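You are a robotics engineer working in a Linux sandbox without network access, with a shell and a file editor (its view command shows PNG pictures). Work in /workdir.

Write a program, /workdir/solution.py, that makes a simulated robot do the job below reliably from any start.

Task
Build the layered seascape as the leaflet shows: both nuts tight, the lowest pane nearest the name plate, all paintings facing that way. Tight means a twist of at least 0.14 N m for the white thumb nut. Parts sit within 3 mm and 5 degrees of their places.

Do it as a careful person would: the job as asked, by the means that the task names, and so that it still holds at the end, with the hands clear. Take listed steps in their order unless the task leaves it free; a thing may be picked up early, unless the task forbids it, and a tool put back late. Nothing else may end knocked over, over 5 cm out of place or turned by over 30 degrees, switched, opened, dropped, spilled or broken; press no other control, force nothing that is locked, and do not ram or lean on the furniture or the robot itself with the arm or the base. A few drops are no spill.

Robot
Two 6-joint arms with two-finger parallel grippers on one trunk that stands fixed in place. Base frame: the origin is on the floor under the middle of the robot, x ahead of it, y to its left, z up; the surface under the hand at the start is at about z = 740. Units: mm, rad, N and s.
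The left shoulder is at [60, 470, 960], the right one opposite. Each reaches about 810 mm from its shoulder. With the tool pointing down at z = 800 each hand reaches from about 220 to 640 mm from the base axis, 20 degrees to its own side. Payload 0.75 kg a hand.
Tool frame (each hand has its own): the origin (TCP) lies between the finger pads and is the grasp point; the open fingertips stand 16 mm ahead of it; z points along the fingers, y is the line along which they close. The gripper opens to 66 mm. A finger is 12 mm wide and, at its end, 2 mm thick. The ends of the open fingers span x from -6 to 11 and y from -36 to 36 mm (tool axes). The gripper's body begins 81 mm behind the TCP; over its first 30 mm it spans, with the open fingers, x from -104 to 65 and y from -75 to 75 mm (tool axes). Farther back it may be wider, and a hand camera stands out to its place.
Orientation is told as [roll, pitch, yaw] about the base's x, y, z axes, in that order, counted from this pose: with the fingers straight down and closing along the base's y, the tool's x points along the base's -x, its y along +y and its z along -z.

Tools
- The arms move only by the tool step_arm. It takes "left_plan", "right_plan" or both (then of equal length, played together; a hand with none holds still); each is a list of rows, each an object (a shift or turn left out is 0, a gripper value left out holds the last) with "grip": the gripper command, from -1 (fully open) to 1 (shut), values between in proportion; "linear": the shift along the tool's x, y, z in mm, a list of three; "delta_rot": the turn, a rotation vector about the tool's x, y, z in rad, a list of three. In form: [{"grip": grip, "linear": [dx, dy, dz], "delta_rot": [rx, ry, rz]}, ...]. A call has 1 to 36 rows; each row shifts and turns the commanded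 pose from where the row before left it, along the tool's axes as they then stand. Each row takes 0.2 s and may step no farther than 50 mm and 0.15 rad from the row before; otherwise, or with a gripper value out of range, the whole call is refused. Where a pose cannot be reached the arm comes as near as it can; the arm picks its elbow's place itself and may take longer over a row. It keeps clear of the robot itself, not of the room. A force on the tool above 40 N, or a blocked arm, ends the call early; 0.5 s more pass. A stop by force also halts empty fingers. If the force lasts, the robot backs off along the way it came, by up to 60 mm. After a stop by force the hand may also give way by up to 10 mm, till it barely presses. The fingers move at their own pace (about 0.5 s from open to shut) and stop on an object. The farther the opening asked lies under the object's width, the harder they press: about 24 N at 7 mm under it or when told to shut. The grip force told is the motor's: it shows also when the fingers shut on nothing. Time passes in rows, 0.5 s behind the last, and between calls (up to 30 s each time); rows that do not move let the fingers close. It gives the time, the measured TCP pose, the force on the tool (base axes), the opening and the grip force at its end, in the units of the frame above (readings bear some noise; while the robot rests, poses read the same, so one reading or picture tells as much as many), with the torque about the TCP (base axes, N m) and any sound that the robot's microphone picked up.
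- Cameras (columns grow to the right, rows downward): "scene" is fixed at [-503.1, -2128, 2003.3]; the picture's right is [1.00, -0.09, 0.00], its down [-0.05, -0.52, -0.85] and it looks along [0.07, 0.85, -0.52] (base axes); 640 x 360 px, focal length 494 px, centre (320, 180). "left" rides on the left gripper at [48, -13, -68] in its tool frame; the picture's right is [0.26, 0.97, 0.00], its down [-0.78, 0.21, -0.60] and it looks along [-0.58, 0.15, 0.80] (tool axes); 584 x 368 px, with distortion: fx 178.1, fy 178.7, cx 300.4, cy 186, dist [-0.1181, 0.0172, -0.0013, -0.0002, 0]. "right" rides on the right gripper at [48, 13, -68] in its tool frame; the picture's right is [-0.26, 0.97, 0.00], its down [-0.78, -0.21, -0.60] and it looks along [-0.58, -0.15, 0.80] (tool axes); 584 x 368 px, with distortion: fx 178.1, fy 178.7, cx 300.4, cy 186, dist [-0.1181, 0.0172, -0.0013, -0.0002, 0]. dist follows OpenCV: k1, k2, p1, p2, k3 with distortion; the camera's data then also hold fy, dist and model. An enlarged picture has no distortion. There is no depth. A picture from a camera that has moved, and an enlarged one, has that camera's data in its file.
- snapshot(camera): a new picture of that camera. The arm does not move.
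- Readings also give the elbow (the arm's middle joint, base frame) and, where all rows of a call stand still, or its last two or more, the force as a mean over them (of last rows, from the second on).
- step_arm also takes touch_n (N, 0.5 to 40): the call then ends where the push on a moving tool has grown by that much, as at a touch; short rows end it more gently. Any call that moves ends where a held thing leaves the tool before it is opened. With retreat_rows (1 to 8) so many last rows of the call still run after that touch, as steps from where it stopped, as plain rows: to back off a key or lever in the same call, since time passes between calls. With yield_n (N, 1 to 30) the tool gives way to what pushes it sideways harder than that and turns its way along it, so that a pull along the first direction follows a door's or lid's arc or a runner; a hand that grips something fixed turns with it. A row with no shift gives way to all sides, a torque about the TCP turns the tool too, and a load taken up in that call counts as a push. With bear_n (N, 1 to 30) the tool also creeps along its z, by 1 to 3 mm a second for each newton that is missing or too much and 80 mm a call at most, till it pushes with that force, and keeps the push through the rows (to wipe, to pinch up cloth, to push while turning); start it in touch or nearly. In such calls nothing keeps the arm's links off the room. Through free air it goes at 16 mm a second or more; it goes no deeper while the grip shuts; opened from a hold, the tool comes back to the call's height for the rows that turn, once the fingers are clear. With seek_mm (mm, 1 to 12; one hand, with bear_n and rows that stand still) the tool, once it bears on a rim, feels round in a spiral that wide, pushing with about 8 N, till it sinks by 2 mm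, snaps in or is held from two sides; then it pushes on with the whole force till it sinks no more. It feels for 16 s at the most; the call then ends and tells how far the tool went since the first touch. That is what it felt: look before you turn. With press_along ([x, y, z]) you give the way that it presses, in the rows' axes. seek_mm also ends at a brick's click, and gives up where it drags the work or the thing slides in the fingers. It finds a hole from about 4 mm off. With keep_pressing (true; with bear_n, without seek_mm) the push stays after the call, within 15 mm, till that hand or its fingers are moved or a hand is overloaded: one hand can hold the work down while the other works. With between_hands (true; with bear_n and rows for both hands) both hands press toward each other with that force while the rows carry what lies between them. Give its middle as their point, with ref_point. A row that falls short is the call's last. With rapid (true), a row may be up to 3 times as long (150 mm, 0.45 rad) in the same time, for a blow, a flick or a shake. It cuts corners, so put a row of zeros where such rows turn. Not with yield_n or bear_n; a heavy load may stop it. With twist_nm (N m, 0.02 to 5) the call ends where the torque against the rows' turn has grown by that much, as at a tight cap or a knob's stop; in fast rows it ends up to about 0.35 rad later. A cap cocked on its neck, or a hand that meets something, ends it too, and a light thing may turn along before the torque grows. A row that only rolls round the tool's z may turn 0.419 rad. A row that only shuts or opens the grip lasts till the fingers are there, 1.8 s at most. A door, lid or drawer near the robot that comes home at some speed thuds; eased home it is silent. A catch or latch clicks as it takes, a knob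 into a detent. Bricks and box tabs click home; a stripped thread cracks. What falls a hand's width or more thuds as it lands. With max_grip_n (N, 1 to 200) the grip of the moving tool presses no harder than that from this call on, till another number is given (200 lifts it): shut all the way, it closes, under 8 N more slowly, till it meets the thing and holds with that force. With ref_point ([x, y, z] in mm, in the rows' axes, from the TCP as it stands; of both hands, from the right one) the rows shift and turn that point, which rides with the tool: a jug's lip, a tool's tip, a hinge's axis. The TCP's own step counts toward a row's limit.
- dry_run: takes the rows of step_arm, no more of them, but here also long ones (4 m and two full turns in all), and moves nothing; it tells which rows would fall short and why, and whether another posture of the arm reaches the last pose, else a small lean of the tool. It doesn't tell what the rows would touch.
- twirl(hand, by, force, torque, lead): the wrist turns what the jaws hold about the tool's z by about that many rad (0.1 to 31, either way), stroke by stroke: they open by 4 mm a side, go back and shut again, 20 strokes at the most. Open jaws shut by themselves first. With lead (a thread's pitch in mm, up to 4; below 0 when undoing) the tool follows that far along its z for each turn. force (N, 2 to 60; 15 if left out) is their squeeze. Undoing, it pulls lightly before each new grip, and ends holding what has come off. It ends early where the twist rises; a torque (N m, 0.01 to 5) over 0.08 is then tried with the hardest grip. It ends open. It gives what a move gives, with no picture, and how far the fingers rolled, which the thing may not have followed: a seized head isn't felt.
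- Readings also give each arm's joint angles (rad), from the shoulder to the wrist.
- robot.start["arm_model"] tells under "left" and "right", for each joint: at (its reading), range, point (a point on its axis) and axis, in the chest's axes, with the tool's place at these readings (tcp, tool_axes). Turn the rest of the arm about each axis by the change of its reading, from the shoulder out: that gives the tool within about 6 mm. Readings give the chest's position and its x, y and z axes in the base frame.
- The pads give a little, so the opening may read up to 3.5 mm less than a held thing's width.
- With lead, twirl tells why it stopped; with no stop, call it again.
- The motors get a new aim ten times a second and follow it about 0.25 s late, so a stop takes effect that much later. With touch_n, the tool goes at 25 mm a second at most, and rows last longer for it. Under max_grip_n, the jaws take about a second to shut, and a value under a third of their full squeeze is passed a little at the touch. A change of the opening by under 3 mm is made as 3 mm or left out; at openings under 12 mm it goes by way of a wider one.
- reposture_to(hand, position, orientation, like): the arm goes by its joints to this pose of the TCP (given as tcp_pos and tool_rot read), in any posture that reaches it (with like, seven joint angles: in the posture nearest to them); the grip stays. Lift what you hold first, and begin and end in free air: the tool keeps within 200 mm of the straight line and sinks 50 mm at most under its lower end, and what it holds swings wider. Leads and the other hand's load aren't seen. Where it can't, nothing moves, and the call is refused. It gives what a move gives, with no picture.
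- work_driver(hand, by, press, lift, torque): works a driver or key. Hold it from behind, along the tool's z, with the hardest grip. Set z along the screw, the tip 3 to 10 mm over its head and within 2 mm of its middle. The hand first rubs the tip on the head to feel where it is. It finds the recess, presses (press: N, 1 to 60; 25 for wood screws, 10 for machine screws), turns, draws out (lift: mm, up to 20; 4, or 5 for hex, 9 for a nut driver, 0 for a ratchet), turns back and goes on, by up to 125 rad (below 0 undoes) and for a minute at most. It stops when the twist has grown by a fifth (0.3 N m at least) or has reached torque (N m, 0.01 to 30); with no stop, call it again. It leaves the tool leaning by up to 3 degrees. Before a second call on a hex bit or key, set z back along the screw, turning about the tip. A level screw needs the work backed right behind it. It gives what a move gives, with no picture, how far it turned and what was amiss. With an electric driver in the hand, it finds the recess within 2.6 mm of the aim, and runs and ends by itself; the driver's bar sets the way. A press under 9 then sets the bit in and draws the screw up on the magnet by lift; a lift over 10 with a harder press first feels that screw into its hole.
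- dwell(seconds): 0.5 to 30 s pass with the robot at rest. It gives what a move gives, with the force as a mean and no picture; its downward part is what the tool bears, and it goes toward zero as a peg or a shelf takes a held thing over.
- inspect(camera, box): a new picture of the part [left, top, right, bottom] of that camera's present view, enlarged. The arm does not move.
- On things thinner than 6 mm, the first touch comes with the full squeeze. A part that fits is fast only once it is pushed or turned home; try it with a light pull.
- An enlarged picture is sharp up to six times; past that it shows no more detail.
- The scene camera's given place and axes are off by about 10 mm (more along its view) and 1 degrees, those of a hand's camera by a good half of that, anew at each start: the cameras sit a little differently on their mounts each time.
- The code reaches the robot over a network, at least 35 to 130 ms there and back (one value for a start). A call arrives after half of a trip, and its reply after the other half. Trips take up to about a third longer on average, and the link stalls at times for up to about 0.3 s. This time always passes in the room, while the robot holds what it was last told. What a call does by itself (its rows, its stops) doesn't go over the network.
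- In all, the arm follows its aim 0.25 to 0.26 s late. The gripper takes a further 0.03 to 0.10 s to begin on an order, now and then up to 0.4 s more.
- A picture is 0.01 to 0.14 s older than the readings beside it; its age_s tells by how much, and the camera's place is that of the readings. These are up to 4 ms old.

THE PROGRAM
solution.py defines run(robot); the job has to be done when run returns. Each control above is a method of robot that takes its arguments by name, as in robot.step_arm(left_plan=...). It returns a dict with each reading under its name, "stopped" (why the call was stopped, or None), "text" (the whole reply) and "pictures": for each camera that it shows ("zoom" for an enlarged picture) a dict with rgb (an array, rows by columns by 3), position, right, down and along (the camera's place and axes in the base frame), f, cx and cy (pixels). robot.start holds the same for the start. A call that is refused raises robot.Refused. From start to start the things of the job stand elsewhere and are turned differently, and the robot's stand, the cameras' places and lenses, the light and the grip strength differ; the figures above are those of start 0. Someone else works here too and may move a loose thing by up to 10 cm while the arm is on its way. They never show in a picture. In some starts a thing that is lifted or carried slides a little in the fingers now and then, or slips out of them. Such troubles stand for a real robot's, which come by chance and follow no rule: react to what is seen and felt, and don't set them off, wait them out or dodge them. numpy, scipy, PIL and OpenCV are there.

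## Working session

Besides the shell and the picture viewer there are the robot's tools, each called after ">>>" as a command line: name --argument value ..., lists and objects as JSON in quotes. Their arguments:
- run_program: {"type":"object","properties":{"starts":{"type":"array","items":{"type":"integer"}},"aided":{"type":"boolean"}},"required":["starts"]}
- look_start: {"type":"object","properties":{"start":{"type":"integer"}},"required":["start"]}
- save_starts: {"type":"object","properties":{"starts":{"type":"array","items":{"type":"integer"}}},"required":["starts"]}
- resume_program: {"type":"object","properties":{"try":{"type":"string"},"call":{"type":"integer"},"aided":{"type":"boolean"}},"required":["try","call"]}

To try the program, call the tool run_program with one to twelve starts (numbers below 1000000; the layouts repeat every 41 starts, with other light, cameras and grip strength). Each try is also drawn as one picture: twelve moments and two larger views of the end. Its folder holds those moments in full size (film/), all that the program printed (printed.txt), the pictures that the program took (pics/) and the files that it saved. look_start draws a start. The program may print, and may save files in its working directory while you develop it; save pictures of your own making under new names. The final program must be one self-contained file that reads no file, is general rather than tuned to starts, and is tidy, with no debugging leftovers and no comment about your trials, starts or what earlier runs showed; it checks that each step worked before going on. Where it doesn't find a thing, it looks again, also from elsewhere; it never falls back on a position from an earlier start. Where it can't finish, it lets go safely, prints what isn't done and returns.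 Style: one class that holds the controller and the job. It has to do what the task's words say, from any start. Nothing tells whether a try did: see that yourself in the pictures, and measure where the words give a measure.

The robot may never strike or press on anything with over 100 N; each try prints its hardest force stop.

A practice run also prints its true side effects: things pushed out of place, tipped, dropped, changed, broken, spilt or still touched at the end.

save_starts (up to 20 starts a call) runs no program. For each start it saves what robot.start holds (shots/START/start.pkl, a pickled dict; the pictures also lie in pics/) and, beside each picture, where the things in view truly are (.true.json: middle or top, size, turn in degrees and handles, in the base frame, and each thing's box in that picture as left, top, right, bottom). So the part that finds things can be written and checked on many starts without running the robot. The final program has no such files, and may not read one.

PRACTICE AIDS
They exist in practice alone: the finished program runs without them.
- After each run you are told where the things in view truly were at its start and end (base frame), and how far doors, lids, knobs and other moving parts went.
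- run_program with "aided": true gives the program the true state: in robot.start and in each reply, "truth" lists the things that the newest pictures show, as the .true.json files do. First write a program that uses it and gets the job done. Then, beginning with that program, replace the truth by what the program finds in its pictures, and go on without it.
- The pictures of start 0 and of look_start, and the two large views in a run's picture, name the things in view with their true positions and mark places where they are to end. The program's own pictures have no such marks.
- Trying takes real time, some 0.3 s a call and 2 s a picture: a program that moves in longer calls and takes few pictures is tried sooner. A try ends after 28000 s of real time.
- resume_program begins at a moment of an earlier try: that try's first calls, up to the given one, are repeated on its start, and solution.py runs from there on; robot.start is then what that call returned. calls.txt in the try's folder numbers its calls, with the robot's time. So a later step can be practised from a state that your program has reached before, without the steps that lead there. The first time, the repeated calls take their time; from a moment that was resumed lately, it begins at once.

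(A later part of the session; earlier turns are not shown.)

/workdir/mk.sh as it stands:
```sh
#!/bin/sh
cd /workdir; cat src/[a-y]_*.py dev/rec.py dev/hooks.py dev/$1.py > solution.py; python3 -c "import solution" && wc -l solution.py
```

```bash
cd /workdir && cat src/e_find.py src/f_plan.py
```

```text
    # ------------------------------------------------------------ finding things

    def top_view(self, views, height):
        """Log colours of the plane at this height as seen from above, and where they are known."""
        points = np.dstack([GRID, np.full(GRID.shape[:2], height)])
        layers, weights = [], []
        for view in views:
            camera, lens = self.camera(view), self.lens(view)
            local = carry(inv(camera), points)
            coarse = local[1::3, 1::3]
            shown = in_sight(view, coarse.reshape(-1, 3), lens, self.blockers(view, None))
            shown = cv2.resize(shown.reshape(coarse.shape[:2]).astype(np.uint8), GRID.shape[1::-1])
            feather = np.clip(cv2.distanceTransform(shown, cv2.DIST_L2, 3) / 6 - 0.3, 0, 1)
            steep = (camera[2, 3] - height) / norm(local, axis=2)
            weights.append(feather * steep ** 8 * (steep > 0.4))
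            layers.append(np.log(sample(view.image, project(view, local, lens)) + 10))
        layers, weights = np.array(layers), np.array(weights)[..., None]
        total = weights.sum(0) + 1e-9
        rough = (layers * weights).sum(0) / total
        for layer, weight in zip(layers, weights[..., 0]):
            if (weight > 0.05).any():
                layer -= np.median((layer - rough)[weight > 0.05], axis=0)
        return (layers * weights).sum(0) / total, total[..., 0] > 1e-4

    def match(self, thing, views, poses, shift, yaw):
        """Takes the thing to be at whichever of these poses the pictures bear out best, if any."""
        former, thing.pose, best = thing.pose, None, (0, None)
        for M in poses:
            fits = [self.sight(view, thing.shape, lambda _: M, self.blockers(view, thing), resting(M, shift, yaw))
                    for view in views]
            fits = [fit for fit in fits if fit is not None and fit.size >= thing.least_size]
            support, size = sum(fit.share * fit.size for fit in fits), sum(fit.size for fit in fits)
            if support > (thing.least_share + 0.1) * size and support - 0.6 * size > best[0]:
                best = support - 0.6 * size, M
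        if best[1] is None:
            thing.pose = former
            return False
        self.put(thing, None, best[1], resting(best[1], 1.5 * shift, yaw))
        return any([self.see(view, thing) for view in views])

    def survey(self):
        """Pictures of the whole table from high up, in postures that also tell the arms' errors."""
        views = []
        for hand, side in SIDE.items():
            self.withdraw(hand)
        for hand, side in SIDE.items():
            for x, y, z, yaw, ahead, out in SURVEY if self.arms[hand].held is None else ():
                lean = radians([out * side, -ahead, 0])
                self.travel(hand, pose(lean, (x, y * side, z)) @ spin(Z, radians(yaw * side)) @ DOWN, grip=-1)
                views.append(self.photograph(hand))
            self.withdraw(hand)
        for view in views[::2]:
            self.see_fingers(view)
        return views

    def find_base(self, views):
        """Finds the base, but for a half turn."""
        spots = []
        for view in views:
            logs, known = self.top_view([view], FLOOR + DECK)
            spots += [(*spot, view) for spot in patches(np.clip(warmth(logs), 0, 1), known, (165, 165), 22,
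                                                        radians(np.arange(0, 90, 15)), 1)]
        spots.sort(key=lambda spot: -spot[0])
        for _, x, y, yaw, view in spots:
            if self.match(self.base, [view], flat(x, y, yaw + np.arange(4) * pi / 2), 8, 0.12):
                if sum(bool(self.see(spot[-1], self.base)) for spot in spots if spot[-1] is not view) >= 2:
                    return True
        self.base.pose = None
        return False

    def find_name_plate(self):
        """Turns the base's frame so that the name plate is toward its -x."""
        y, z = np.meshgrid(np.linspace(-1, 1, 15), np.linspace(5, 11, 4))
        patch = np.stack([np.full(y.size, -92), y.ravel(), z.ravel()], 1)
        for turn in sorted((0, pi), key=lambda turn: -np.cos(yaw_of(self.base.pose) + turn)) * 2:
            face = self.base.pose @ spin(Z, turn)
            view = self.view_from(carry(face, (-92, 0, 12)), 170, face[:3, 0] - Z)
            if view is None or not self.see(view, self.base, resting(self.base.pose, 2, 0.01)):
                continue
            tones = []
            for points in (patch * [1, 26, 1], patch * [1, 25, 1] + 62 * np.outer(np.sign(y), Y)):
                local = carry(inv(self.camera(view)) @ self.base.pose @ spin(Z, turn), points)
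                local = local[in_sight(view, local, self.lens(view), self.blockers(view, None))]
                if len(local) > 15:
                    colours = sample(view.image, project(view, local, self.lens(view))[None])
                    tones.append(np.median(warmth(np.log(colours + 10))))
            if len(tones) == 2 and tones[1] > 0.25 and not 0.45 < tones[0] / tones[1] < 0.7:
                half = spin(Z, turn + pi * (tones[0] > 0.6 * tones[1]))
                self.base.pose = self.base.pose @ half
                self.cov[self.base.block] = adjoint(half) @ self.cov[self.base.block]
                self.cov[:, self.base.block] = self.cov[:, self.base.block] @ adjoint(half).T
                return
        raise RuntimeError("the name plate can't be seen")

    def find_board(self, views):
        logs, known = self.top_view(views, FLOOR + 4)
        M = find_board(warmth(logs), known)
        self.put(self.board, None, M, resting(M, 4, 0.015))
        self.put(self.leaflet, self.board, LEAFLET_ON_BOARD, 0)
        for pane, (x, y) in zip(self.panes, HOLDERS):
            self.put(pane, self.board, flat(x, y, -pi / 2, 0), IN_HOLDER)
        return sum(bool(self.see(view, self.board)) for view in views) >= 3

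    def spots(self, thing, views):
        """Where on the table the pictures show something like this thing."""
        logs, known = self.top_view(views, FLOOR + 12)
        local = carry(inv(self.frame(self.board)), np.dstack([GRID, 0 * GRID[..., 0]]))
        size = np.ptp(thing.shape.corners, axis=0)[:2] - 4
        yaws = radians([0, 45] if thing.name == "nut" else np.arange(0, 180, 6))
        known &= (local[..., 0] > -305) & (abs(local[..., 1]) < np.where(local[..., 0] < 50, 480, 405))
        return [spot[1:] for spot in patches(thing.feature(logs), known, size, 3 + size[1] / 3.5, yaws, 3)
                if spot[0] > 0.25]

    def examine(self, thing, x, y, yaw):
        """Looks at a spot from near by; true if the thing lies there, in any way."""
        corners = thing.shape.corners
        middle, length = thing.shape.middle, np.ptp(corners, axis=0).max()
        spot = np.array([x, y, FLOOR])
        view = self.view_from(spot + 12 * Z, 170 + length / 4, points=spot + box(-1, 1, -1, 1, 0, 0) * (35 + length / 4))
        heights = set(np.minimum(self.ground(spot + box(-6, 6, -6, 6, 0, 0)), FLOOR))
        poses = []
        for roll, height in itertools.product(range(4), heights):
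            rest = spin(X, roll * pi / 2) @ move(-middle)
            rest = move(-carry(rest, corners)[:, 2].min() * Z) @ rest
            turns = (0, pi) if thing.name != "nut" else np.arange(12) * pi / 6 if roll == 1 else (0,)
            poses += [flat(x, y, yaw + turn, height) @ rest for turn in turns]
        return view is not None and self.match(thing, [view], poses, 5, 0.1)

    def search(self, thing, views):
        """Finds a thing that lies on the table: in these pictures, or else in new ones of all the table."""
        for _ in range(3):
            thing.pose = None
            if thing is self.base:
                if self.find_base(views):
                    return self.find_name_plate()
            elif views and any(self.examine(thing, *spot) for spot in self.spots(thing, views)):
                return
            views = self.survey()
        raise RuntimeError(f"the {thing.name} can't be found")

    def locate(self, thing):
        """Looks from several sides at the place where a thing is missed, and then searches for it."""
        last = self.frame(thing)
        views = []
        for way in (X, Y, -Y, -X):
            view = self.view_from(carry(last, thing.shape.middle), 250, way - 2.5 * Z)
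            if view is None:
                continue
            views.append(view)
            if thing.carrier is None:
                if self.match(thing, views, [last], 6, 0.08):
                    return
            elif self.check(view, thing.carrier) and self.see(view, thing, ASKEW):
                return
        if thing.name.endswith("pane"):
            raise RuntimeError(f"the {thing.name} can't be found")
        self.search(thing, views)

    # ------------------------------------------------------------ planning

    def effort(self, hand, M):
        """How awkward a pose is for the arm; infinite where it can't be reached."""
        q, length = backward(hand, M) - self.state[self.arms[hand].block[ZEROS]], stretch(hand, M)
        spare = np.minimum(q - JOINT_LOW, JOINT_HIGH - q).min(-1)
        cost = (np.maximum(length - 560, 0) / 20) ** 2 + (np.maximum(0.3 - spare, 0) / 0.17) ** 2
        return np.where((length < REACH) & (spare > 0) & (M[..., 0, 3] > 215), cost, np.inf)

    def efforts(self, hand, thing, poses):
        """How awkward each grasp of the thing is at each of these poses."""
        tools = poses[:, None] @ thing.grasps
        tilt = np.arccos(np.clip(-tools[..., 2, 2], -1, 1))
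        pinch = carry(thing.grasps, PINCH)
        cost = (np.maximum(self.effort(hand, tools), self.effort(hand, move(HOVER * Z) @ tools)) + (tilt / 0.8) ** 2
                + 20 * abs(tools[..., 2, 1]) - 0.5 * tools[..., 2, 0]
                + (norm(pinch[:, :2], axis=1) / 30) ** 2 + (pinch[:, 2] - pinch[:, 2].min()) / 3)
        return np.where(tilt < 1.05, cost, np.inf)

    def plan(self, thing, goals, extra=0, skip=()):
        """The best hand, grasp, opening and goal to take the thing to one of these poses in one go, if any.

        Where room is short, the fingers open less.
        """
        start = self.frame(thing)
        hands = list(SIDE)
        cost = np.array([self.efforts(hand, thing, start[None]) + self.efforts(hand, thing, goals) + extra
                         for hand in hands])
        here, there = self.obstacles(*skip), self.obstacles(thing, *skip)
        lifts = move(np.outer([0, 15, HOVER], Z))
        openings, best = {}, None
        for k in np.argsort(cost, axis=None)[:6000]:
            side, goal, grasp = np.unravel_index(k, cost.shape)
            if cost.flat[k] >= (np.inf if best is None else best.cost):
                break
            G = thing.grasps[grasp]
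            if grasp not in openings:
                openings[grasp] = min(
                    (cramp(self.clearance(lifts @ start @ G, thing.width + spread, here).min()), -spread)
                    for spread in (SPREAD, SPREAD / 2))
            total, opening = cost.flat[k] + openings[grasp][0], thing.width - openings[grasp][1]
            if total < (np.inf if best is None else best.cost):
                total += cramp(self.clearance(move(10 * Z) @ lifts @ goals[goal] @ G, thing.width + SPREAD, there).min())
            if total < (np.inf if best is None else best.cost):
                best = Record(hand=hands[side], grasp=G, opening=opening, goal=goal, cost=total)
        return best

    def onward(self, thing, poses, goals, extra=0):
        """For each pose, the least effort of taking the thing from there to one of the goals."""
        return np.min([(self.efforts(hand, thing, poses) + (self.efforts(hand, thing, goals) + extra).min(0)).min(1)
                       for hand in SIDE], axis=0)

    def free_places(self, thing, avoid):
        """Poses on the felt where the thing can stand, and how much room it has at each."""
        x, y, yaw = (a.ravel() for a in np.meshgrid(np.arange(-250, 50, 40), np.arange(-340, 341, 40),
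                                                    np.arange(0, 2 * pi, pi / 6 if thing.name != "nut" else pi / 2)))
        local = flat(x, y, yaw, 0)
        local = local[(abs(carry(local, thing.shape.corners)[..., :2]) < [268, 372]).all((1, 2))]
        poses = self.frame(self.board) @ local
        outline = carry(poses, np.unique(cloud(thing.shape.corners, 12) * [1, 1, 0], axis=0))[..., :2]
        room = KDTree(np.vstack([self.obstacles(thing), avoid])[:, :2]).query(outline)[0].min(1)
        return poses[room > 20], room[room > 20]

    def home(self):
        """Where the base should stand for the hands to reach its studs and slots from above."""
        now, board = self.base.pose, self.frame(self.board)
        turned = abs(wrap(yaw_of(now) - yaw_of(board))) > 0.35
        x, y = (a.ravel() for a in np.meshgrid(np.arange(-150 if turned else -178, -65, 15), np.arange(-75, 76, 15)))
        poses = np.vstack([[now], board @ flat(x, y, 0, 0)])
        cost = 1.5 * (np.arange(len(poses)) > 0) + norm(poses[:, :2, 3] - now[:2, 3], axis=1) / 100
        for nut, side in zip(self.nuts, (1, -1)):
            studs = poses @ nut_seats(side)[0]
            cost += 2 * np.min([(self.efforts(hand, nut, studs) + upright_only(nut)).min(1) for hand in SIDE], axis=0)
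        for number, pane in enumerate(self.panes):
            if pane.carrier is not self.base:
                cost += 0.5 * np.minimum(self.onward(pane, poses @ pane_seat(number), self.frame(pane)[None]), 60)
        return poses[np.argmin(cost)]
```

```bash
cd /workdir && cat src/g_skill.py; cat dev/hooks.py dev/j1.py dev/rec.py
```

```text
    # ------------------------------------------------------------ handling

    def unrest(self, thing):
        """Covariance of a move that the thing may have made unseen."""
        if isinstance(thing.carrier, str):
            return spread_about(move(-PINCH) @ thing.pose, SLIP)
        if thing.carrier is None:
            return resting(thing.pose, 1.5, 0.015)
        return IN_HOLDER if thing.carrier is self.board else IN_SEAT

    def check(self, view, thing):
        return self.see(view, thing, self.unrest(thing))

    def holding(self, hand, thing):
        return thing.width - 4.2 < self.opening(hand) < thing.width + 3

    def take_hold(self, thing, plan):
        """Shuts the fingers on the thing in the planned grasp; false if it isn't where it was."""
        hand, planned = plan.hand, self.frame(thing)
        over = move(HOVER * Z) @ planned @ plan.grasp
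        self.make_room(hand, over)
        self.travel(hand, over, grip=grip_for(plan.opening))
        view = self.photograph(hand)
        self.see_fingers(view)
        if thing.carrier is not None:
            self.see(view, thing.carrier)
        if not self.check(view, thing):
            self.locate(thing)
            return False
        if norm((self.frame(thing) - planned)[:3, 3]) > 8:
            return False
        goal = self.frame(thing) @ plan.grasp
        self.glide(hand, [move(HOVER * Z) @ goal, move(21 * Z) @ goal], pace=0.5)
        self.glide(hand, [move(9 * Z) @ goal], pace=0.4)
        if self.lower(hand, goal):
            self.grip(hand, 0)
            if self.holding(hand, thing):
                return True
        self.let_go(hand, thing)
        self.locate(thing)
        return False

    def let_go(self, hand, thing):
        """Opens the fingers and lifts them off the thing."""
        self.arms[hand].held = None
        self.grip(hand, thing.width + SPREAD)
        self.glide(hand, [within_reach(hand, move(HOVER * Z) @ self.tool(hand))], pace=0.6)

    def pick(self, thing, plan):
        """Takes the thing up; false if it isn't where it was."""
        hand = plan.hand
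        if not self.take_hold(thing, plan):
            return False
        found = twist(inv(self.tool(hand)) @ self.frame(thing) @ plan.grasp) * [0, 1, 0, 1, 0, 1]
        self.put(thing, hand, untwist(found) @ inv(plan.grasp), 0)
        self.doubt(thing, 0.25 * self.unrest(thing))
        self.arms[hand].held = thing
        self.glide(hand, [move(HOVER * Z) @ self.tool(hand)], pace=0.4)
        return True

    def release(self, hand, thing, carrier, M):
        """Lets go of the thing, which is at M in this carrier's frame."""
        self.let_go(hand, thing)
        self.put(thing, carrier, M, 0)
        self.doubt(thing, self.unrest(thing))

    def recover(self, thing):
        """Finds a thing that has slipped out of the fingers."""
        hand, M = thing.carrier, self.frame(thing)
        self.release(hand, thing, None, flat(*M[:2, 3], yaw_of(M)))
        self.locate(thing)

    def set_down(self, hand, M):
        """Stands the held thing on the felt."""
        thing = self.arms[hand].held
        self.make_room(hand, M)
        self.travel(hand, move(22 * Z) @ M @ inv(thing.pose))
        self.check(self.photograph(hand), thing)
        self.glide(hand, [move(9 * Z) @ M @ inv(thing.pose)], pace=0.4)
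        self.lower(hand, move(-0.5 * Z) @ M @ inv(thing.pose))
        self.release(hand, thing, None, M)
        if not self.check(self.photograph(hand), thing):
            self.locate(thing)

    def tool_for(self, thing, M):
        """The tool's pose that brings the held thing to M in the base's frame."""
        return self.frame(self.base) @ M @ inv(thing.pose)

    def watch(self, hand):
        """Looks at the held thing and at the base under it; false if the base isn't there."""
        view = self.photograph(hand)
        self.check(view, self.arms[hand].held)
        return self.check(view, self.base)

    def astray(self, thing, M):
        """How far the thing's corners are from where they would be at M in the base's frame."""
        corners = thing.shape.corners
        return carry(inv(self.frame(self.base) @ M) @ self.frame(thing), corners) - corners

    def approach(self, hand, M):
        """Brings the held thing to M, just over the base, with the base in sight."""
        thing = self.arms[hand].held
        for _ in range(3):
            over = self.tool_for(thing, move(16 * Z) @ M)
            self.make_room(hand, over)
            self.travel(hand, over)
            if self.watch(hand):
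                break
            self.locate(self.base)
        self.glide(hand, [self.tool_for(thing, move(7 * Z) @ M)], pace=0.4)
        self.watch(hand)
        self.glide(hand, [self.tool_for(thing, M)], pace=0.4)

    def insert(self, hand, seat):
        """Takes the held thing into its seat. Where it stands on something instead, tries a little aside."""
        thing = self.arms[hand].held
        ways = ways_in(thing)
        tools = self.tool_for(thing, seat @ ways[:, 0])
        way = ways[np.argmin(np.minimum(self.effort(hand, tools), 50) + stretch(hand, tools) / 100 + 2 * tools[:, 2, 2])]
        for number, radius in enumerate((0, 0, 1.2, 1.2, 1.2, 1.2, 2.4, 2.4, 2.4, 2.4, 2.4)):
            aside = seat @ spin(Z, 2.4 * number) @ move(radius * X) @ spin(Z, -2.4 * number)
            self.approach(hand, aside @ way[0])
            for step in way[1:]:
                if not self.lower(hand, self.tool_for(thing, aside @ step)):
                    break
            if self.entered(hand, seat):
                return True
            here = self.tool(hand)
            rise = (self.tool_for(thing, move(8 * Z) @ seat @ way[0]) - here)[2, 3]
            self.glide(hand, [move(rise * Z) @ here], pace=0.4, free=False)
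        return False

    def entered(self, hand, seat):
        """Looks whether the held thing is well down in its seat; a nut gets its first turn for that."""
        thing = self.arms[hand].held
        if thing.name == "nut":
            self.roll(hand, STROKE)
        self.watch(hand)
        heights = self.astray(thing, seat)[:, 2]
        if thing.name != "nut":
            return heights.max() < 5.5
        if heights.mean() > 6.7:
            self.roll(hand, -STROKE)
        return heights.mean() <= 6.7

    def straddle(self, hand, nut):
        """Centres the open fingers round a nut on its stud, wound back for a stroke."""
        def goal():
            M = self.frame(self.base) @ move(nut.pose[:3, 3] + 20.5 * Z)
            return M @ self.wound_back(hand, M @ DOWN) @ DOWN @ move(-X)
        if not self.check(self.photograph(hand), self.base):
            self.let_go(hand, nut)
            self.locate(self.base)
            self.make_room(hand, goal())
            self.travel(hand, move(HOVER * Z) @ goal(), grip=grip_for(nut.width + SPREAD))
            self.check(self.photograph(hand), self.base)
            self.glide(hand, [move(15 * Z) @ goal()], pace=0.4)
        for _ in range(2):
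            if norm((self.tool(hand) - goal())[:3, 3]) > 1.8:
                self.glide(hand, [goal()], pace=0.3, free=False)

    def screw(self, hand, seat):
        """Runs the started nut down its stud, stroke by stroke, and tightens it."""
        nut, self.arms[hand].held = self.arms[hand].held, None
        self.put(nut, self.base, seat, 0)
        snug = False
        for _ in range(16):
            self.roll(hand, -STROKE, nut.width + 11)
            self.straddle(hand, nut)
            if snug and self.tighten(hand, nut):
                return
            snug = not self.roll(hand, STROKE, 0, twist_nm=0.1) or self.twist_felt(hand) > NUT_TWIST
        raise RuntimeError("a nut doesn't get tight")

    def tighten(self, hand, nut):
        """Turns the nut on by small steps, till it resists with well over the twist asked or the pads slip."""
        twists = []
        for step in range(1, 10):
            self.roll(hand, 0.06 * step - STROKE, 0 if step == 1 else None)
            twists.append(self.twist_felt(hand))
            if step > 2 and np.median(twists) < 0.07 or step > 1 and np.mean(twists[-2:]) > 1.7 * NUT_TWIST:
                break
        return self.holding(hand, nut) and max(twists) > NUT_TWIST + 0.05 and np.median(twists) > 0.1

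    def seated(self, view, thing, seat):
        """Looks whether the thing sits in its seat."""
        if not (self.check(view, self.base) and self.see(view, thing, ASKEW)):
            self.locate(thing)
        astray = self.astray(thing, seat)
        return norm(astray.mean(0)) < 2.2 and abs(astray).max() < 4

    def drag(self, goal):
        """Slides the base to this pose, holding it by the light bar."""
        base = self.base
        for _ in range(6):
            way = twist(inv(base.pose) @ goal)
            if norm(way[3:]) < 14 and abs(way[2]) < 0.15:
                return
            step = flat(*goal[:2, 3], yaw_of(base.pose) + np.clip(way[2], -1.6, 1.6))
            plan = self.plan(base, step[None], skip=(base, self.bar))
            if plan is None:
                break
            if not self.take_hold(base, plan):
                continue
            hand, start = plan.hand, base.pose
            grasp = inv(start) @ self.tool(hand)
            moved = move((step - start)[:3, 3]) @ start
            self.glide(hand, move(-3 * Z) @ np.array([moved, *line(moved, step)]) @ grasp, pace=0.3, free=False)
            M = self.tool(hand) @ inv(grasp)
            base.pose = flat(*M[:2, 3], yaw_of(M))
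            self.let_go(hand, base)
            view = self.photograph(hand)
            if not self.match(base, [view], [start, *line(start, base.pose, 9)], 3, 0.04):
                self.locate(base)
            self.see(view, self.bar, ASKEW)

    # ------------------------------------------------------------ the job

    def stage(self, thing, goals, extra=0, avoid=np.empty((0, 3))):
        """Moves the thing about the felt till one grasp takes it to one of the goals; gives that plan."""
        for _ in range(6):
            in_the_way = (norm((avoid - self.frame(thing)[:3, 3])[:, :2], axis=1) < 26).any()
            plan = None if in_the_way else self.plan(thing, goals, extra)
            if thing.carrier is not None or plan is not None and plan.cost < 9:
                break
            poses, room = self.free_places(thing, avoid)
            far = 30 + norm((poses - goals[0])[:, :2, 3], axis=1) / 20
            later = np.minimum(self.onward(thing, poses, goals, extra), far) + (30 / room) ** 2
            relay = self.plan(thing, poses, later[:, None])
            if relay is None or plan is not None and plan.cost < relay.cost + 2:
                break
            try:
                if self.pick(thing, relay):
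                    self.set_down(relay.hand, poses[relay.goal])
            except LookupError:
                self.recover(thing)
        if plan is None:
            raise RuntimeError(f"no hand can take the {thing.name} to its place")
        return plan

    def mount(self, thing, seats):
        """Puts a part into one of these seats; takes it anew if it slips from the fingers or sits badly."""
        is_nut = thing.name == "nut"
        for _ in range(6):
            plan = self.stage(thing, self.frame(self.base) @ seats, upright_only(thing) if is_nut else 0)
            hand, seat = plan.hand, seats[plan.goal]
            try:
                if not self.pick(thing, plan):
                    continue
                if is_nut:
                    seat = seat @ self.wound_back(hand, self.tool_for(thing, seat))
                if not self.insert(hand, seat):
                    break
            except LookupError:
                self.recover(thing)
                continue
            if is_nut:
                self.screw(hand, seat)
            self.release(hand, thing, self.base, seat)
            if self.seated(self.photograph(hand), thing, seat):
                return
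            if is_nut:
                break
        raise RuntimeError(f"the {thing.name} doesn't go into its place")

    def share_out(self, pair, seats):
        """Pairs two like parts with the two sides of the base, so that each has an easy way."""
        def cost(thing, side):
            here, goals = self.frame(thing), seats(side)
            return min(self.onward(thing, here[None], goals)[0], 10) + norm((goals[0] - here)[:2, 3]) / 50
        sides = min(((1, -1), (-1, 1)), key=lambda sides: sum(map(cost, pair, sides)))
        return list(zip(pair, sides))

    def find_all(self):
        for _ in range(3):
            views = self.survey()
            if self.find_base(views) and self.find_board(views):
                break
        else:
            raise RuntimeError("the base and its board can't be found")
        for thing in [self.bar, *self.rails, *self.nuts]:
            self.search(thing, views)
        self.find_name_plate()

    def fit_rails(self):
        for rail, side in self.share_out(self.rails, lambda side: self.base.pose @ rail_seat(side)[None]):
            self.mount(rail, rail_seat(side)[None])
            self.base.shape, rail.pose = joined(self.base.shape, rail.shape, rail_seat(side)), None
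            self.base.least_share = rail.least_share

    def bring_base_near(self):
        """Clears the nuts out of the base's way, each to its side, and slides the base to where the hands reach it."""
        home = self.home()
        way = np.vstack([line(self.base.pose, move((home - self.base.pose)[:3, 3]) @ self.base.pose),
                         line(move((home - self.base.pose)[:3, 3]) @ self.base.pose, home)])
        swept = carry(way, cloud(box(-92, 92, -92, 92, 0, 0), 15)).reshape(-1, 3)
        for nut, side in self.share_out(self.nuts, lambda side: home @ nut_seats(side)):
            self.stage(nut, home @ nut_seats(side), upright_only(nut), swept)
        self.drag(home)

    def fit_nuts(self):
        for nut, side in self.share_out(self.nuts, lambda side: self.base.pose @ nut_seats(side)):
            self.mount(nut, nut_seats(side))


def traced(r):
    class T(SeascapeBuilder):
        def see(s, view, thing, motion=None):
            s.fits=[]; c0=inv(s.camera(view))@s.frame(thing); out=super().see(view,thing,motion); c1=inv(s.camera(view))@s.frame(thing)
            r.say('  see',thing.name,out,' '.join(f'{f.share:.2f}/{f.size:.0f}/{f.surprise:.1f}' if f else '-' for f in s.fits),'moved',pp(inv(c0)@c1),'pose',pp(thing.pose))
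            if SHOW and out is not None: s.draw(view,thing)
            return out
        def draw(s,view,thing):
            if not hasattr(view,'ov'): view.ov=cv2.resize(view.image.clip(0,255).astype(np.uint8),None,fx=2,fy=2,interpolation=cv2.INTER_CUBIC); view.n=getattr(view,'n',r.n)
            e=visible_edges(view,thing.shape,inv(s.camera(view))@s.frame(thing),s.lens(view),s.blockers(view,thing))
            if e is not None:
                for a in (e.pixels+.5)*2-.5: cv2.circle(view.ov,tuple(int(round(v*4)) for v in a),3,(255,0,255),-1,cv2.LINE_AA,2)
            cv2.imwrite(f'ov{view.n:03d}.jpg',view.ov[...,::-1])
        def photograph(s,*a,**k):
            v=super().photograph(*a,**k); v.n=r.n; s.tell(); return v
        def tell(s):
            old=s.__dict__.setdefault('told',set())
            for t in r.log[-1][2].get('truth') or []:
                key=f"{t['name']} {t['centre']} yaw {t.get('yaw')} z {t.get('foot_top_z')} "+' '.join(f'{k}={v}' for k,v in t.items() if k not in('name','centre','yaw','foot_top_z','size','box','handles','boxes'))
                if key not in old: old.add(key); r.say('    TRUE',key[:200])
        def sight(s,*a,**k):
            f=super().sight(*a,**k); s.__dict__.setdefault('fits',[]).append(f); return f
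        def glide(s,hand,poses,**k):
            out=super().glide(hand,poses,**k); r.say('  glide',hand,out,'miss',(s.tool(hand)-poses[-1])[:3,3],degrees(twist(s.tool(hand)@inv(poses[-1]))[:3]),'F',s.reply[hand+'_wrist_force'],'op',s.opening(hand),s.rel(hand)); return out
        def rel(s,hand):
            t=s.arms[hand].held
            return '' if t is None or not s.known(s.base) else 'in base '+pp(inv(s.frame(s.base))@s.frame(t))
        def travel(s,hand,goal,grip=None):
            out=super().travel(hand,goal,grip); r.say(' travel',hand,out,goal[:3,3],'miss',(s.tool(hand)-goal)[:3,3]); return out
        def grip(s,hand,opening):
            super().grip(hand,opening); r.say('  grip',hand,opening,'->',s.opening(hand),s.reply[hand+'_grasp_force'])
        def roll(s,hand,goal,opening=None,**k):
            out=super().roll(hand,goal,opening,**k); r.say('  roll',hand,round(goal,2),opening,'at',round(float(-SIDE[hand]*s.arms[hand].q[5]),2),'twist',round(float(s.twist_felt(hand)),3),'op',s.opening(hand),s.reply[hand+'_grasp_force'],'F',s.reply[hand+'_wrist_force'],'tool',carry(inv(s.frame(s.base)),s.tool(hand)[:3,3])); return out
        def plan(s,thing,*a,**k):
            p=super().plan(thing,*a,**k); r.say('PLAN',thing.name,p and (p.hand,int(p.goal),round(float(p.cost),1),p.opening,pp(p.grasp@DOWN))); return p
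        def survey(s):
            s.surveys=getattr(s,'surveys',0)+1
            if s.surveys>MAXSURVEY: raise KeyboardInterrupt('dev survey limit')
            return super().survey()
        def mark(s,name):
            r.limit=s.reply['t']+STEPLIMIT
            d={k:v for k,v in s.__dict__.items() if k not in('robot','fits')}
            d['reply']={k:v for k,v in s.reply.items() if k!='pictures'}
            pickle.dump({k:v for k,v in _plain(d).items()},open(f'ck_{name}.pkl','wb')); r.say('MARK',name,'t',s.reply['t'])
    for name in ('pick','insert','release','locate','examine','match','find_name_plate','fetch','mount','drag','screw','seated','set_down','home','stage','take_hold','entered','tighten','recover','search'):
        if hasattr(SeascapeBuilder,name):
            def wrap_(name=name,f=getattr(SeascapeBuilder,name)):
                def g(s,*a,**k):
                    r.say(name.upper(),*[getattr(x,'name',x) for x in a if isinstance(x,str) or hasattr(x,'name')]); out=f(s,*a,**k)
                    r.say(name.upper(),'->',pp(out) if isinstance(out,np.ndarray) and out.shape==(4,4) else out if isinstance(out,(bool,np.bool_,type(None))) else '..'); return out
                return g
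            setattr(T,name,wrap_())
    return T(r)
SHOW=True; MAXSURVEY=1; STEPLIMIT=260
FEATS={'whiteness':whiteness,'brownness':brownness}
def _plain(d):
    import copy
    d=copy.deepcopy(d)
    for t in d['things']:
        if hasattr(t,'feature'): t.feature=t.feature.__name__
    return d
def restore(B,path):
    d=pickle.load(open(path,'rb')); fresh=[dict(vars(t)) for t in B.things]; reply=B.reply
    B.__dict__.update(d); B.reply=reply
    for t,f in zip(B.things,fresh): t.__dict__.update({k:v for k,v in f.items() if k not in('pose','carrier')})
STEPS=[('found',lambda B:B.find_all()),('bar',lambda B:B.mount(B.bar,BAR_SEATS)),('rails',lambda B:B.fit_rails()),('near',lambda B:B.bring_base_near()),('nuts',lambda B:B.fit_nuts())]+[
  (n,lambda B,k=k:B.mount(B.panes[k],pane_seat(k)[None])) for k,n in enumerate(PANES)]
def run(robot):
    import json,os
    r=Rec(robot); cfg=json.load(open('/workdir/cfg.json')); names=[n for n,_ in STEPS]; first=0
    try:
        if cfg.get('from'):
            r.start={**r.start,'pictures':pickle.load(open('/workdir/shots/0/start.pkl','rb'))['pictures']}
        B=traced(r)
        if cfg.get('from'):
            restore(B,f"/workdir/runs/{cfg['try']}/ck_{cfg['from']}.pkl"); first=names.index(cfg['from'])+1
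        r.limit=r.start['t']+STEPLIMIT
        for n,f in STEPS[first:names.index(cfg.get('to','sunset'))+1]: f(B); B.mark(n)
        for h in SIDE: B.withdraw(h)
    except (Exception,KeyboardInterrupt): traceback.print_exc(limit=-2); r.say(traceback.format_exc())
    finally: r.save()


import pickle, time, traceback
np.set_printoptions(suppress=True,linewidth=190,precision=2)
def pp(M):
    t=twist(M); return f"({t[3]:.1f},{t[4]:.1f},{t[5]:.1f}|{degrees(t[0]):.1f},{degrees(t[1]):.1f},{degrees(t[2]):.1f})"
class Rec:
    def __init__(s,r):
        s.r=r; s.start=r.start; s.Refused=r.Refused; s.log=[('start',{},s.slim(r.start))]; s.n=0; s.limit=1e9; s.f=open('log.txt','w')
    def slim(s,r): return {**r,'pictures':{c:{k:v for k,v in p.items() if k!='rgb'} for c,p in (r.get('pictures') or {}).items()}}
    def __getattr__(s,name):
        def f(**k):
            r=getattr(s.r,name)(**k); s.n+=1; s.log.append((name,k,s.slim(r)))
            if r.get('t',0)>s.limit: raise KeyboardInterrupt('dev time limit')
            if r.get('stopped'): s.say('STOPPED',name,r['stopped'])
            for l in r['text'].split('\n'):
                if l and not l.startswith(('t:','left_','right_','chest','left joints','right joints')) and name not in('snapshot','inspect'): s.say('  TEXT',l[:200])
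            return r
        return f
    def say(s,*a): print(s.n,*a,file=s.f,flush=True)
    def save(s): pickle.dump(s.log,open('log.pkl','wb'))
```

```bash
cd /workdir && ./mk.sh j1 && cat dev/off.py
```

```text
1669 solution.py
# offline dry run of the job's logic: perfect arms and eyes
exec(open('/workdir/dev/env.py').read())
class Off(SeascapeBuilder):
    out=''; t=95; between=None; turned=0; worst=(99,''); audit=False
    def lag(s,hand,q,way): return 0*q
    def sync(s,hand): s.arms[hand].synced=True
    def photograph(s,hand,points=None): s.t+=.3; return Record(hand=hand)
    def see(s,view,thing,motion=None): return True
    def see_fingers(s,view): pass
    def locate(s,thing): raise RuntimeError('locate '+thing.name)
    def take_hold(s,thing,plan):
        s.between=thing; s.turned=0; s.out+=f" {thing.name[:4]}:{plan.hand[0]}{plan.cost:.0f}/{degrees(np.arccos(min(1,-(s.frame(thing)@plan.grasp)[2,2]))):.0f}"; return super().take_hold(thing,plan)
    def set_down(s,hand,M): s.out+=f">({M[0,3]:.0f},{M[1,3]:.0f})"; super().set_down(hand,M)
    def drag(s,goal): s.out+=f" home({goal[0,3]:.0f},{goal[1,3]:.0f})"; super().drag(goal)
    def travel(s,hand,goal,grip=None):
        s.audit=True; out=super().travel(hand,goal,grip); s.audit=False; return out
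    def match(s,*a): return True
    def fake(s,**a):
        r=dict(s.reply); r['stopped']=None
        for h in SIDE:
            if h+'_plan' not in a: continue
            M=reading_pose(r,h); P=[]
            for row in a[h+'_plan']:
                M=M@pose(row.get('delta_rot',(0,0,0)),row.get('linear',(0,0,0))); s.t+=.2; P.append(M)
                if 'grip' in row:
                    o=33*(1-row['grip']); r[h+'_opening']=max(o,s.between.width-1) if s.between is not None else o
                if not row.get('linear'): s.turned+=max(row.get('delta_rot',[0]*3)[2],0)
                q=backward(h,M)
                if stretch(h,M)>604 or (q<JOINT_LOW-.1).any() or (q>JOINT_HIGH+.1).any(): s.out+=f' !reach{stretch(h,M):.0f}{q.round(1)}' if '!reach' not in s.out[-60:] else ''
            if s.audit:
                held=s.arms[h].held; g=s.clearance(np.array(P),r[h+'_opening'],s.around(h),None if held is None else carry(held.pose,held.shape.corners)).min()
                if g<0: s.out+=f' !gap{g:.0f}'
            r[h+'_tcp_pos']=M[:3,3]; r[h+'_tool_rot']=Rotation.from_matrix((M@DOWN)[:3,:3]).as_euler('xyz'); r[h+'_moment']=np.array([0,0,.25*(s.turned>40)]); s.t+=.6
        return r
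def world(s):
    d=pickle.load(open(f'/workdir/shots/{s}/start.pkl','rb')); rob=Record(start=d,Refused=ZeroDivisionError); B=Off(rob); rob.step_arm=B.fake; T={}
    for c in ('scene','left','right'):
        for t in json.load(open(f'/workdir/shots/{s}/pics/000_{c}.true.json'))['things']: T[(t['name'],tuple(t['centre']))]=t
    T=list(T.values()); get=lambda n:[t for t in T if t['name']==n]
    P=lambda t,dy=90:flat(*t['centre'][:2],radians(t['yaw']+dy),t['foot_top_z'][0])
    M=P(get('sand pane')[0])@move([200,275,0]); B.put(B.board,None,M,0); B.put(B.leaflet,B.board,LEAFLET_ON_BOARD,0)
    for p,(x,y) in zip(B.panes,HOLDERS): B.put(p,B.board,flat(x,y,-pi/2,0),0)
    B.put(B.base,None,P(get('seascape base')[0]),0); B.put(B.bar,None,P(get('light bar')[0]),0)
    for r,t in zip(B.rails,get('notched rail')): B.put(r,None,P(t,-90),0)
    for r,t in zip(B.nuts,get('white thumb nut')): B.put(r,None,P(t),0)
    if B.nuts[1].pose is None: B.put(B.nuts[1],None,flat(*{10:(648,-262),19:(598,-303),27:(596,-297)}[s],0),0)
    if s==38: B.nuts[[n.pose[1,3]>300 for n in B.nuts].index(True)].pose=flat(386,379,pi,750.3)@spin(X,pi/2)@move(-9*Z)
    return B
def job(B):
    B.mount(B.bar,BAR_SEATS); B.fit_rails(); B.bring_base_near(); B.fit_nuts()
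    for k,p in enumerate(B.panes): B.mount(p,pane_seat(k)[None])
if __name__=='__main__':
  for s in map(int,sys.argv[1:]):
    t0=time.time(); B=world(s)
    for h in SIDE: B.withdraw(h)
    try: job(B)
    except RuntimeError as e: B.out+=' FAIL '+str(e)
    print(s,B.out,f'sim {B.t:.0f} cpu {time.time()-t0:.0f}',flush=True)
```

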